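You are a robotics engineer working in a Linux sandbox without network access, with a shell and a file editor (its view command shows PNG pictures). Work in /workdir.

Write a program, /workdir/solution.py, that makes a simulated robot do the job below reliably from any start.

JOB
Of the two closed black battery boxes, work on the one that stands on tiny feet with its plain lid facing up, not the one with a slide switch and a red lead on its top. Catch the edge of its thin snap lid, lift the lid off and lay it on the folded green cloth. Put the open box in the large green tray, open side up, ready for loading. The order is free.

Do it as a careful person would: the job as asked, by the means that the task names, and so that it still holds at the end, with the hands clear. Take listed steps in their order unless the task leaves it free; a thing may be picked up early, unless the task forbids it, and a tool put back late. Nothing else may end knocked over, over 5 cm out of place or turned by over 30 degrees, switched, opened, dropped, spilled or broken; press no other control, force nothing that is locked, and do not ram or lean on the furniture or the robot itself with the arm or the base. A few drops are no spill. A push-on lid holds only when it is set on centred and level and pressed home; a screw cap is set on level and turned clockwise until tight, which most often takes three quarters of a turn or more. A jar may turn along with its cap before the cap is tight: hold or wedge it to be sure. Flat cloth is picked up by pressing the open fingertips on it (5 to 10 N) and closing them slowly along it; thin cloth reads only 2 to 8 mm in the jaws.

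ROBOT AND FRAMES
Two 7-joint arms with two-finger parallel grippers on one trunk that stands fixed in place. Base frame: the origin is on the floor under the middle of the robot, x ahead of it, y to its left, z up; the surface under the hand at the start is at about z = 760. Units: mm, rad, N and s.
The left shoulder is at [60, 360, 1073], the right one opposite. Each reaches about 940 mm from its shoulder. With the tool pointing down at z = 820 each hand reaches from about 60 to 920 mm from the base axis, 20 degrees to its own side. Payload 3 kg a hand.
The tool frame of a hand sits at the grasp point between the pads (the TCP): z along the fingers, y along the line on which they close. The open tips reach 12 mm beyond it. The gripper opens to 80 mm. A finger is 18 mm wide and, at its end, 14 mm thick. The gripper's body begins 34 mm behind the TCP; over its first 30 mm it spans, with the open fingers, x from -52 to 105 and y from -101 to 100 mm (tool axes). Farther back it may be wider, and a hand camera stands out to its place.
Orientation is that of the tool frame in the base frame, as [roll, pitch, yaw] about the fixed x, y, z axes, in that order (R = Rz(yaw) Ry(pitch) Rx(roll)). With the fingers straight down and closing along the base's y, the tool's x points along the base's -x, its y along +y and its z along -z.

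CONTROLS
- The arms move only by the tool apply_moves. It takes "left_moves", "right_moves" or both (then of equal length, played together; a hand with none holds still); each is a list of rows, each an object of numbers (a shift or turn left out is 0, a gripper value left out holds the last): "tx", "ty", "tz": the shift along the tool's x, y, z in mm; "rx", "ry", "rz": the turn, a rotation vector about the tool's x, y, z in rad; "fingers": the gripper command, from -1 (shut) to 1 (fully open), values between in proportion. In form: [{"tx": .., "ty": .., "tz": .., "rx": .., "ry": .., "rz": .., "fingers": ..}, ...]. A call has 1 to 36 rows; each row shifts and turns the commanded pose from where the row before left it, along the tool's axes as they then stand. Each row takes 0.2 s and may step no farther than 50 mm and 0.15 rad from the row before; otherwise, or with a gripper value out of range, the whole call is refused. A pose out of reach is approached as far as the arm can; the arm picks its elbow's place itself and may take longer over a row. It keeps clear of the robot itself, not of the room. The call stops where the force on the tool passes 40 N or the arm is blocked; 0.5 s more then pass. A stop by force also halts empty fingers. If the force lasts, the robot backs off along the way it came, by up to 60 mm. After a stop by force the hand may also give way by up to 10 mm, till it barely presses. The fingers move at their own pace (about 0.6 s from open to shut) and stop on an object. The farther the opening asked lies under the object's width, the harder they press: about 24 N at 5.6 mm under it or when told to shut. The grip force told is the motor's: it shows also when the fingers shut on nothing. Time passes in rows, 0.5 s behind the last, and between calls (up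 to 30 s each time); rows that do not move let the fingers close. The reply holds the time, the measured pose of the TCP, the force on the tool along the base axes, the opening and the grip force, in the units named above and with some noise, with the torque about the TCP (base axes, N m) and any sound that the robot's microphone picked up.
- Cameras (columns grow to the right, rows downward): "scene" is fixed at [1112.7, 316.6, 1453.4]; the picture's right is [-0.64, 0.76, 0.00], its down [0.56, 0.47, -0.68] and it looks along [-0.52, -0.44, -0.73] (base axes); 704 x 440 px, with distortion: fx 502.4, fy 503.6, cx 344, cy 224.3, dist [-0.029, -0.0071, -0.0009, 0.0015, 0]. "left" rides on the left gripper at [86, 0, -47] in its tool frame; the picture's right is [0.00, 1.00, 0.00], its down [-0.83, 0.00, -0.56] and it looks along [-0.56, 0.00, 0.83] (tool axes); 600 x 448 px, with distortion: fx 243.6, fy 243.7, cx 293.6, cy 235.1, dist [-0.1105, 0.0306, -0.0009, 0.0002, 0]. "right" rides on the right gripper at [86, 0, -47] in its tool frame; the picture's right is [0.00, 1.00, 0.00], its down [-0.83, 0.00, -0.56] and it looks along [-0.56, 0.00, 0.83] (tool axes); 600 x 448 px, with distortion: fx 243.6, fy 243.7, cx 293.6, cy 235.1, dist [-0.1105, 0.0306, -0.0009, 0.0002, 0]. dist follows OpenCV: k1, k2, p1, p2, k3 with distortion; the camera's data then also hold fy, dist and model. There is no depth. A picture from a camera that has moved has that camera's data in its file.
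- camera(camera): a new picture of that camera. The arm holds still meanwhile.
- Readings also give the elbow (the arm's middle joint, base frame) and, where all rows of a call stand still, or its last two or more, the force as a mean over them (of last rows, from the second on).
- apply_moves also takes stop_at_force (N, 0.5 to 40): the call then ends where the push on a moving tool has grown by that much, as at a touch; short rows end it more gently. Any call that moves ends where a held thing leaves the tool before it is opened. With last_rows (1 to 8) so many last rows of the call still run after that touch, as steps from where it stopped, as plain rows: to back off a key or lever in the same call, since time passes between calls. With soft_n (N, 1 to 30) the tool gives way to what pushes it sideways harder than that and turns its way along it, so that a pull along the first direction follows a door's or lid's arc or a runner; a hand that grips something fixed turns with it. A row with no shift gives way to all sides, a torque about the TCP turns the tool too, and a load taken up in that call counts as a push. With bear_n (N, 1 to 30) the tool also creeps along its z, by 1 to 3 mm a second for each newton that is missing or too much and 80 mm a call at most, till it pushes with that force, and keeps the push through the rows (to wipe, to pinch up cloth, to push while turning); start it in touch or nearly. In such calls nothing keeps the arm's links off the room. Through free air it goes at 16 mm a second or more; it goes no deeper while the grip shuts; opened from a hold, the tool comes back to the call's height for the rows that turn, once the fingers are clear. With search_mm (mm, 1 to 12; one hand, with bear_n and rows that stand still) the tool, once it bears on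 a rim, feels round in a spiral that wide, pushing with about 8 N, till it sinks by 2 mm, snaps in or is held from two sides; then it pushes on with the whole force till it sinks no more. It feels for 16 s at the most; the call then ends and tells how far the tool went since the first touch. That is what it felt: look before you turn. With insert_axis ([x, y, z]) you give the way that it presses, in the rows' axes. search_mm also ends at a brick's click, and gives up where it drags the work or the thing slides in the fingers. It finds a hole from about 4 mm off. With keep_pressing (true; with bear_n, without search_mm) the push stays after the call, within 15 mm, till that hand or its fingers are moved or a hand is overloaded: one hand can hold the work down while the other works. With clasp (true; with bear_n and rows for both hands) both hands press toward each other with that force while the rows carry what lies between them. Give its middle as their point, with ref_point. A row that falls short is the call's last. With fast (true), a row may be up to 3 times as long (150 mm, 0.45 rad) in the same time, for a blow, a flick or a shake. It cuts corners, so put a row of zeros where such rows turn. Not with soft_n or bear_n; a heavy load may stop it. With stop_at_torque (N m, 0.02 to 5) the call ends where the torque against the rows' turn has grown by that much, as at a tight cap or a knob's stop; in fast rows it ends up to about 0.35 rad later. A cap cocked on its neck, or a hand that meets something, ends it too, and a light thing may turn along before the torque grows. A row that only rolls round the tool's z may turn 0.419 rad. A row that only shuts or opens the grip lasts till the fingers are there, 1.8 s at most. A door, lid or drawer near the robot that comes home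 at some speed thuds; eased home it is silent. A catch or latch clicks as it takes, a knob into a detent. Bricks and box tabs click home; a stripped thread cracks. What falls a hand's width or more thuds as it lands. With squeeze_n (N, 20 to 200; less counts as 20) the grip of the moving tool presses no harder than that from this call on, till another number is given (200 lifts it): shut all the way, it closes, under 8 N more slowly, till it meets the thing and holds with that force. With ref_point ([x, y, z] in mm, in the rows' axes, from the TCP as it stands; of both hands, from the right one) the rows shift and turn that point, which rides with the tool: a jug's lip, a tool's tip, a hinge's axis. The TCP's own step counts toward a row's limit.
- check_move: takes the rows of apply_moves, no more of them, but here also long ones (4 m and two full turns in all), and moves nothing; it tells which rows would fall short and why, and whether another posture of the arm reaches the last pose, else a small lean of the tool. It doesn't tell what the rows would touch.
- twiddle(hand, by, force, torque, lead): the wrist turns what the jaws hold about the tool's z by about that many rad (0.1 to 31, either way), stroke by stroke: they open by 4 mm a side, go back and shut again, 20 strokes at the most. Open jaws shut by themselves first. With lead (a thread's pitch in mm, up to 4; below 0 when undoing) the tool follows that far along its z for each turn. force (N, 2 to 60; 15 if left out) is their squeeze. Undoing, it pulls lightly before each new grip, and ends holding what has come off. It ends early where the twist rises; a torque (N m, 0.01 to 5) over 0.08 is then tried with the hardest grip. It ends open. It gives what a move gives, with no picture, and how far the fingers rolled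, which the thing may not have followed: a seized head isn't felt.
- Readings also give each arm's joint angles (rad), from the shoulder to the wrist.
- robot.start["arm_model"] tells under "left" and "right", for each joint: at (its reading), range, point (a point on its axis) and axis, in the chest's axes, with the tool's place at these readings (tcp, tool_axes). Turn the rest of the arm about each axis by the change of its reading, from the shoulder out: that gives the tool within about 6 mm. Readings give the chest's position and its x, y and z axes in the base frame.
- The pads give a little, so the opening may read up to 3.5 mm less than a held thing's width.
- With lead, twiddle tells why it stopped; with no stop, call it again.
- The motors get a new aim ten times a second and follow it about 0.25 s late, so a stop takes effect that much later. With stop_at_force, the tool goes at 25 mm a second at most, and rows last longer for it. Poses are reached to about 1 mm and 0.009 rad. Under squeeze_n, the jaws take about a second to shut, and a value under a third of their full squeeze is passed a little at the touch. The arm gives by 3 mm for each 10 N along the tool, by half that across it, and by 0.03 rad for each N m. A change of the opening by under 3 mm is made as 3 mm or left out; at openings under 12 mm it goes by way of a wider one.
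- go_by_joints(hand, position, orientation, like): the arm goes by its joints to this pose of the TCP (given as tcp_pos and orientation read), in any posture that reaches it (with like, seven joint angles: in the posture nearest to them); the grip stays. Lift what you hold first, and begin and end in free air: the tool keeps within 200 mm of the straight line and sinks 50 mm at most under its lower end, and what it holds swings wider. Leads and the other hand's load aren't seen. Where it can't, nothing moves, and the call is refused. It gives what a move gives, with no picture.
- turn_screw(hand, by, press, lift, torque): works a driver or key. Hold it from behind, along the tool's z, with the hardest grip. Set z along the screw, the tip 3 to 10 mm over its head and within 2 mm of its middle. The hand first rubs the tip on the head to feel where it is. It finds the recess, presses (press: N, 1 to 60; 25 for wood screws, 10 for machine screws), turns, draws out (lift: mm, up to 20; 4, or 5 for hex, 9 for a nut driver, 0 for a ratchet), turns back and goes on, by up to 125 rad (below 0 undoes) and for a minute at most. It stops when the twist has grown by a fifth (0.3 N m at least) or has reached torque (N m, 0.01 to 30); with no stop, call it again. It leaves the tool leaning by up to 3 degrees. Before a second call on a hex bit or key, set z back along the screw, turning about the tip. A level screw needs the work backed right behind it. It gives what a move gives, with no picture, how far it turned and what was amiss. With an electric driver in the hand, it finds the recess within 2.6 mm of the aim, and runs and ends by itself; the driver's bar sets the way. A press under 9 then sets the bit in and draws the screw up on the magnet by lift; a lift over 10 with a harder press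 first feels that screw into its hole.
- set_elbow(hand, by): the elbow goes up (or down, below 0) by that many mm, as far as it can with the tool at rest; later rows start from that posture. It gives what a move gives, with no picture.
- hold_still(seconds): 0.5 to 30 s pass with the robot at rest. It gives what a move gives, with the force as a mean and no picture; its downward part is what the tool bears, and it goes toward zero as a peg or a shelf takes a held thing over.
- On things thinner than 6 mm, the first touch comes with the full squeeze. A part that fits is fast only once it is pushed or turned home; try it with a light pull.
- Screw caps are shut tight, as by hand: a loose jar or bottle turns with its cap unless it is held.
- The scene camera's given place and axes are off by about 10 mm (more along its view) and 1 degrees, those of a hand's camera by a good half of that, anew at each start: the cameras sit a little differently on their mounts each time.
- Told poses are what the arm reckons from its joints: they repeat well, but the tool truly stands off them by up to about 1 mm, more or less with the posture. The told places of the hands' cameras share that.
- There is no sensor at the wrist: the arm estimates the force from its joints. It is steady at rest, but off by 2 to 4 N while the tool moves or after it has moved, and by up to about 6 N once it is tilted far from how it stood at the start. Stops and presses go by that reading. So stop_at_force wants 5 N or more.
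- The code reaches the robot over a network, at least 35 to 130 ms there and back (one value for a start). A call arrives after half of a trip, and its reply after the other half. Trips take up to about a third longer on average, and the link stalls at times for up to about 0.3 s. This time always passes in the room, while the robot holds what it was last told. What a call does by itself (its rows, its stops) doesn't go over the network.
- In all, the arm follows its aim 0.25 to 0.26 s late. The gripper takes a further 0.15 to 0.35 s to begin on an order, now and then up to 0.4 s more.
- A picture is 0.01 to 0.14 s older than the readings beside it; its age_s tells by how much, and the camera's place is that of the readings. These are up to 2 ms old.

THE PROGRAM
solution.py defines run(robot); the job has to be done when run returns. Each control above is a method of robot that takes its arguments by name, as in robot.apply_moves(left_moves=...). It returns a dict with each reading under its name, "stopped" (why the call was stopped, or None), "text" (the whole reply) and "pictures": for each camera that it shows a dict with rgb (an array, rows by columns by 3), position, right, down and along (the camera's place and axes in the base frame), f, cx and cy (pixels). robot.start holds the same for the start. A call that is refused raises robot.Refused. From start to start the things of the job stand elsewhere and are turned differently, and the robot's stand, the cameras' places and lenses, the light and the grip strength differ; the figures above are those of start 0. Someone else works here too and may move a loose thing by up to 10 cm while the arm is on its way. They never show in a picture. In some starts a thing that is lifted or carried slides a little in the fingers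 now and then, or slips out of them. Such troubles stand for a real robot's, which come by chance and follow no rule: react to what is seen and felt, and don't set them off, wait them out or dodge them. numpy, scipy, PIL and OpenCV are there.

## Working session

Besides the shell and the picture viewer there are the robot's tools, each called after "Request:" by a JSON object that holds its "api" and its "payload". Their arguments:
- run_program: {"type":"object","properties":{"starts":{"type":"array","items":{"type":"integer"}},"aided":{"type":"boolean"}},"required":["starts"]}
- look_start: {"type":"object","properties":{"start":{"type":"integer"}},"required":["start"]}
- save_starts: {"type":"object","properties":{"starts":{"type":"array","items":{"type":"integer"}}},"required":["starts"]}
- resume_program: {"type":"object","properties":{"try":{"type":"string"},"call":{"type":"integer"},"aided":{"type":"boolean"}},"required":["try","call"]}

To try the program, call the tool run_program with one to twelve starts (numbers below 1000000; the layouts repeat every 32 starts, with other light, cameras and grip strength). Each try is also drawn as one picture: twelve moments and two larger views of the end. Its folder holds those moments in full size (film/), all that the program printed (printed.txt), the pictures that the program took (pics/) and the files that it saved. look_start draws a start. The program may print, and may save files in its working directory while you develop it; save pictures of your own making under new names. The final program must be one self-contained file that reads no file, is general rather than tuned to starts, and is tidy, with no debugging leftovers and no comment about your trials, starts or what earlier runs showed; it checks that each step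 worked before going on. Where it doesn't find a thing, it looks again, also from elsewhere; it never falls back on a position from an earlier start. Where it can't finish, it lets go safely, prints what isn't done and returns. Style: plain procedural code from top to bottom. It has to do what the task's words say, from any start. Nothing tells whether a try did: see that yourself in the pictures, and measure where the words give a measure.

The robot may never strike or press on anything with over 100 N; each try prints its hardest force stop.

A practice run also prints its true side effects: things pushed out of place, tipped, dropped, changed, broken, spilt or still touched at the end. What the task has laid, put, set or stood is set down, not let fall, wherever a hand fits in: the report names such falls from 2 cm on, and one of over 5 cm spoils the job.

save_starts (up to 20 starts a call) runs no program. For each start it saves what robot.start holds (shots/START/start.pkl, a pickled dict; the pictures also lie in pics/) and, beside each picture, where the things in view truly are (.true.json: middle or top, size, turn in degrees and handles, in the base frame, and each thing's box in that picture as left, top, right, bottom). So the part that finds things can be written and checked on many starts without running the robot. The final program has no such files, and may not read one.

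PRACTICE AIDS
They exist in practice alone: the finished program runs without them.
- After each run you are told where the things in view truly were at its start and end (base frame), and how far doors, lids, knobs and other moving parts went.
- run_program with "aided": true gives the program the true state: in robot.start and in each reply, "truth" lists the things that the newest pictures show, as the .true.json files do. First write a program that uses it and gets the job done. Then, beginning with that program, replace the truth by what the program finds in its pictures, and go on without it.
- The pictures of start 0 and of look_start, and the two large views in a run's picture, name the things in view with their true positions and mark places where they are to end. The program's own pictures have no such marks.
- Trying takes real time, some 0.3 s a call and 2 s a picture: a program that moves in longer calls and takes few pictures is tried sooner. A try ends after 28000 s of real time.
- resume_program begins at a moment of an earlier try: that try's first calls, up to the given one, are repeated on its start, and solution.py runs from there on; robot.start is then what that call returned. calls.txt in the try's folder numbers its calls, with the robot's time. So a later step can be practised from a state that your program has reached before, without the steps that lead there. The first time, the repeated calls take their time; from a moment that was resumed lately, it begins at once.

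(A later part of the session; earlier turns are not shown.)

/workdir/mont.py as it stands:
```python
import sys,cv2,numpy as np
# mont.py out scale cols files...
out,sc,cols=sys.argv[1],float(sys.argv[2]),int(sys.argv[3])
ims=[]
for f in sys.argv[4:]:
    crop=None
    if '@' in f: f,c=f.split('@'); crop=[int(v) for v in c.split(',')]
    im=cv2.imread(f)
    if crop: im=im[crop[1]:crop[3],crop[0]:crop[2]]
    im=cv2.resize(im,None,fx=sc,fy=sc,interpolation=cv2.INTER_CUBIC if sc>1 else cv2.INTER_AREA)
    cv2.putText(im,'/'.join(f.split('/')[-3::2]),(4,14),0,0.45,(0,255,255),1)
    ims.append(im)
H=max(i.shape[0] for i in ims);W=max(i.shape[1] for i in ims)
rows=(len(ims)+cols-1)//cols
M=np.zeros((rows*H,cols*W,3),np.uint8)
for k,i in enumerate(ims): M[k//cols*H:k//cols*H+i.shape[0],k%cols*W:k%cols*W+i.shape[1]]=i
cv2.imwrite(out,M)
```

View /workdir/mx.png

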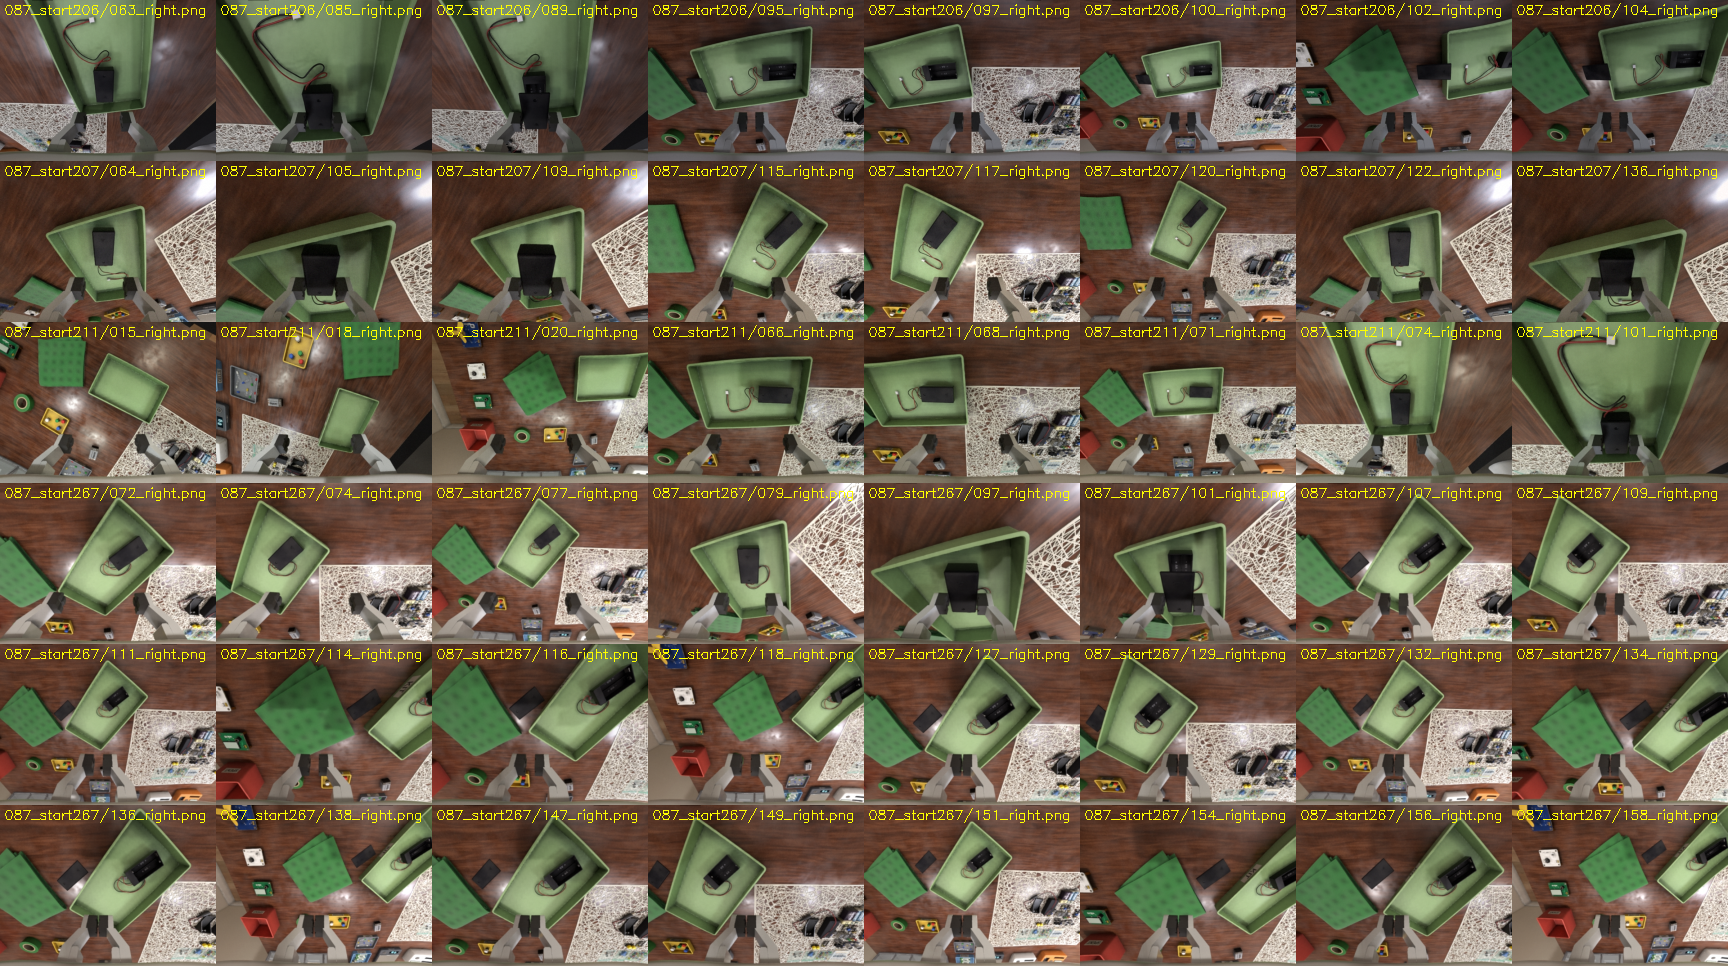

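View /workdir/mend.png

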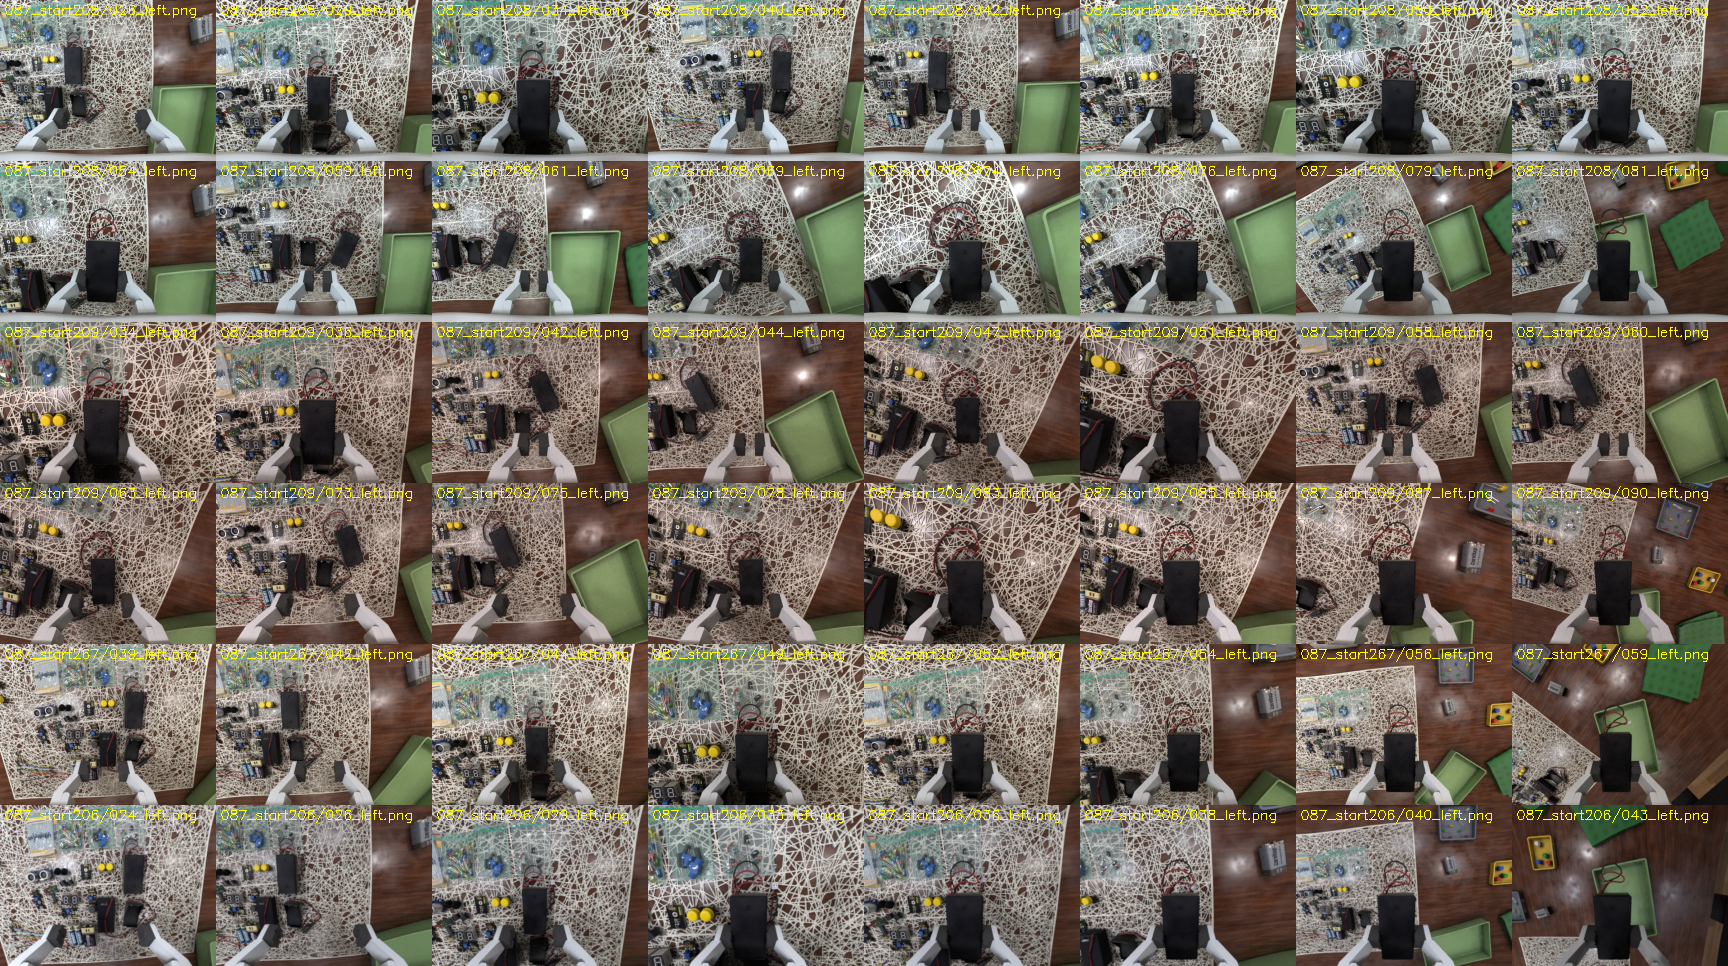

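```bash
cd /workdir && ls runs/087_start267/pics/*_left.png | xargs -n1 basename | tr '\n' ' '; echo; sed -n 22,40p runs/087_start267/calls.txt | tr '\n' ';'; python3 mont.py mx.png 0.6 4 $(ls runs/087_start267/pics/*_left.png | tail -n +8 | head -4) $(ls runs/087_start206/pics/*_left.png | head -8)
```

```text
000_left.png 014_left.png 016_left.png 019_left.png 021_left.png 024_left.png 026_left.png 029_left.png 033_left.png 039_left.png 042_left.png 044_left.png 049_left.png 052_left.png 054_left.png 056_left.png 059_left.png 
22 41.0 s apply_moves;23 41.1 s camera;24 42.4 s apply_moves;25 44.5 s apply_moves;26 45.7 s apply_moves;27 45.7 s camera;28 46.9 s apply_moves;29 48.0 s apply_moves;30 49.4 s apply_moves;31 51.0 s apply_moves;32 51.0 s camera;33 52.6 s apply_moves;34 52.6 s camera;35 57.5 s apply_moves;36 57.5 s camera;37 58.8 s apply_moves;38 61.0 s apply_moves;39 62.6 s apply_moves;40 62.7 s camera;
```

View /workdir/mx.png

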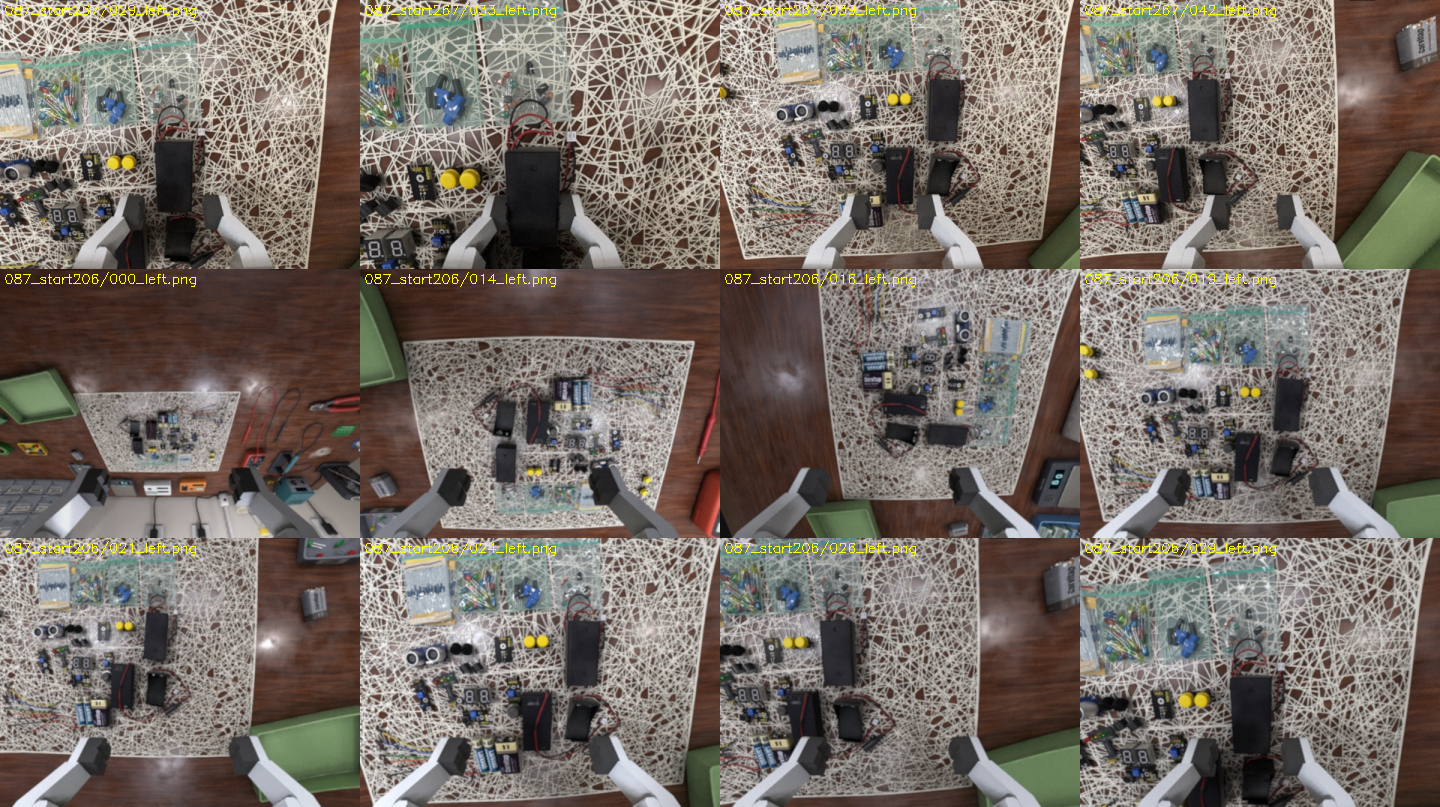

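```bash
cd /workdir && cmp solution.py bak/final_v13.py && cmp solution.py runs/087_start267/solution.py && echo "same as tested"; grep -nE "open\(|pickle|truth|imwrite|[^.]log\(|start [0-9]|trial" solution.py; grep -n "^#" solution.py; grep -n "print(" solution.py; python3 - <<'E'
import ast,re
s=open('solution.py').read()
t=ast.parse(s)
names=[n.name for n in t.body if isinstance(n,ast.FunctionDef)]+[x.id for n in t.body if isinstance(n,ast.Assign) for x in n.targets if isinstance(x,ast.Name)]
print("unused:",[n for n in names if len(re.findall(r'\b'+n+r'\b',s))<2])
E
```

```text
same as tested
12:# The table and the things on it.
20:# The robot. FINGER_SHAPE is a finger's outline as (outward, upward) from its tip.
31:# How far the fits may stray from their first guess.
36:# Heights of the TCP: over all things, with the box just off the table, with the lid off, with the lead hanging free.
42:# Grips. The depths are those under the lid's top at which the fingertips try to catch its edge.
50:# Where the hands wait, meet and look from. A survey view is (x, y, height, yaw, pitch), the angles in degrees.
62:# What is known: the newest readings, each camera's mount error and colour cast, where things are, what is done.
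70:# Moving the hands
147:# Camera geometry
238:# Finding things in pictures
388:# Looking around
610:# Gripping, carrying and setting down
771:# The box
922:# The lid
1016:# The job
1065:        print("Stopped:", trouble)
1070:        print("Done:" if reached else "NOT done:", goal)
unused: []
```

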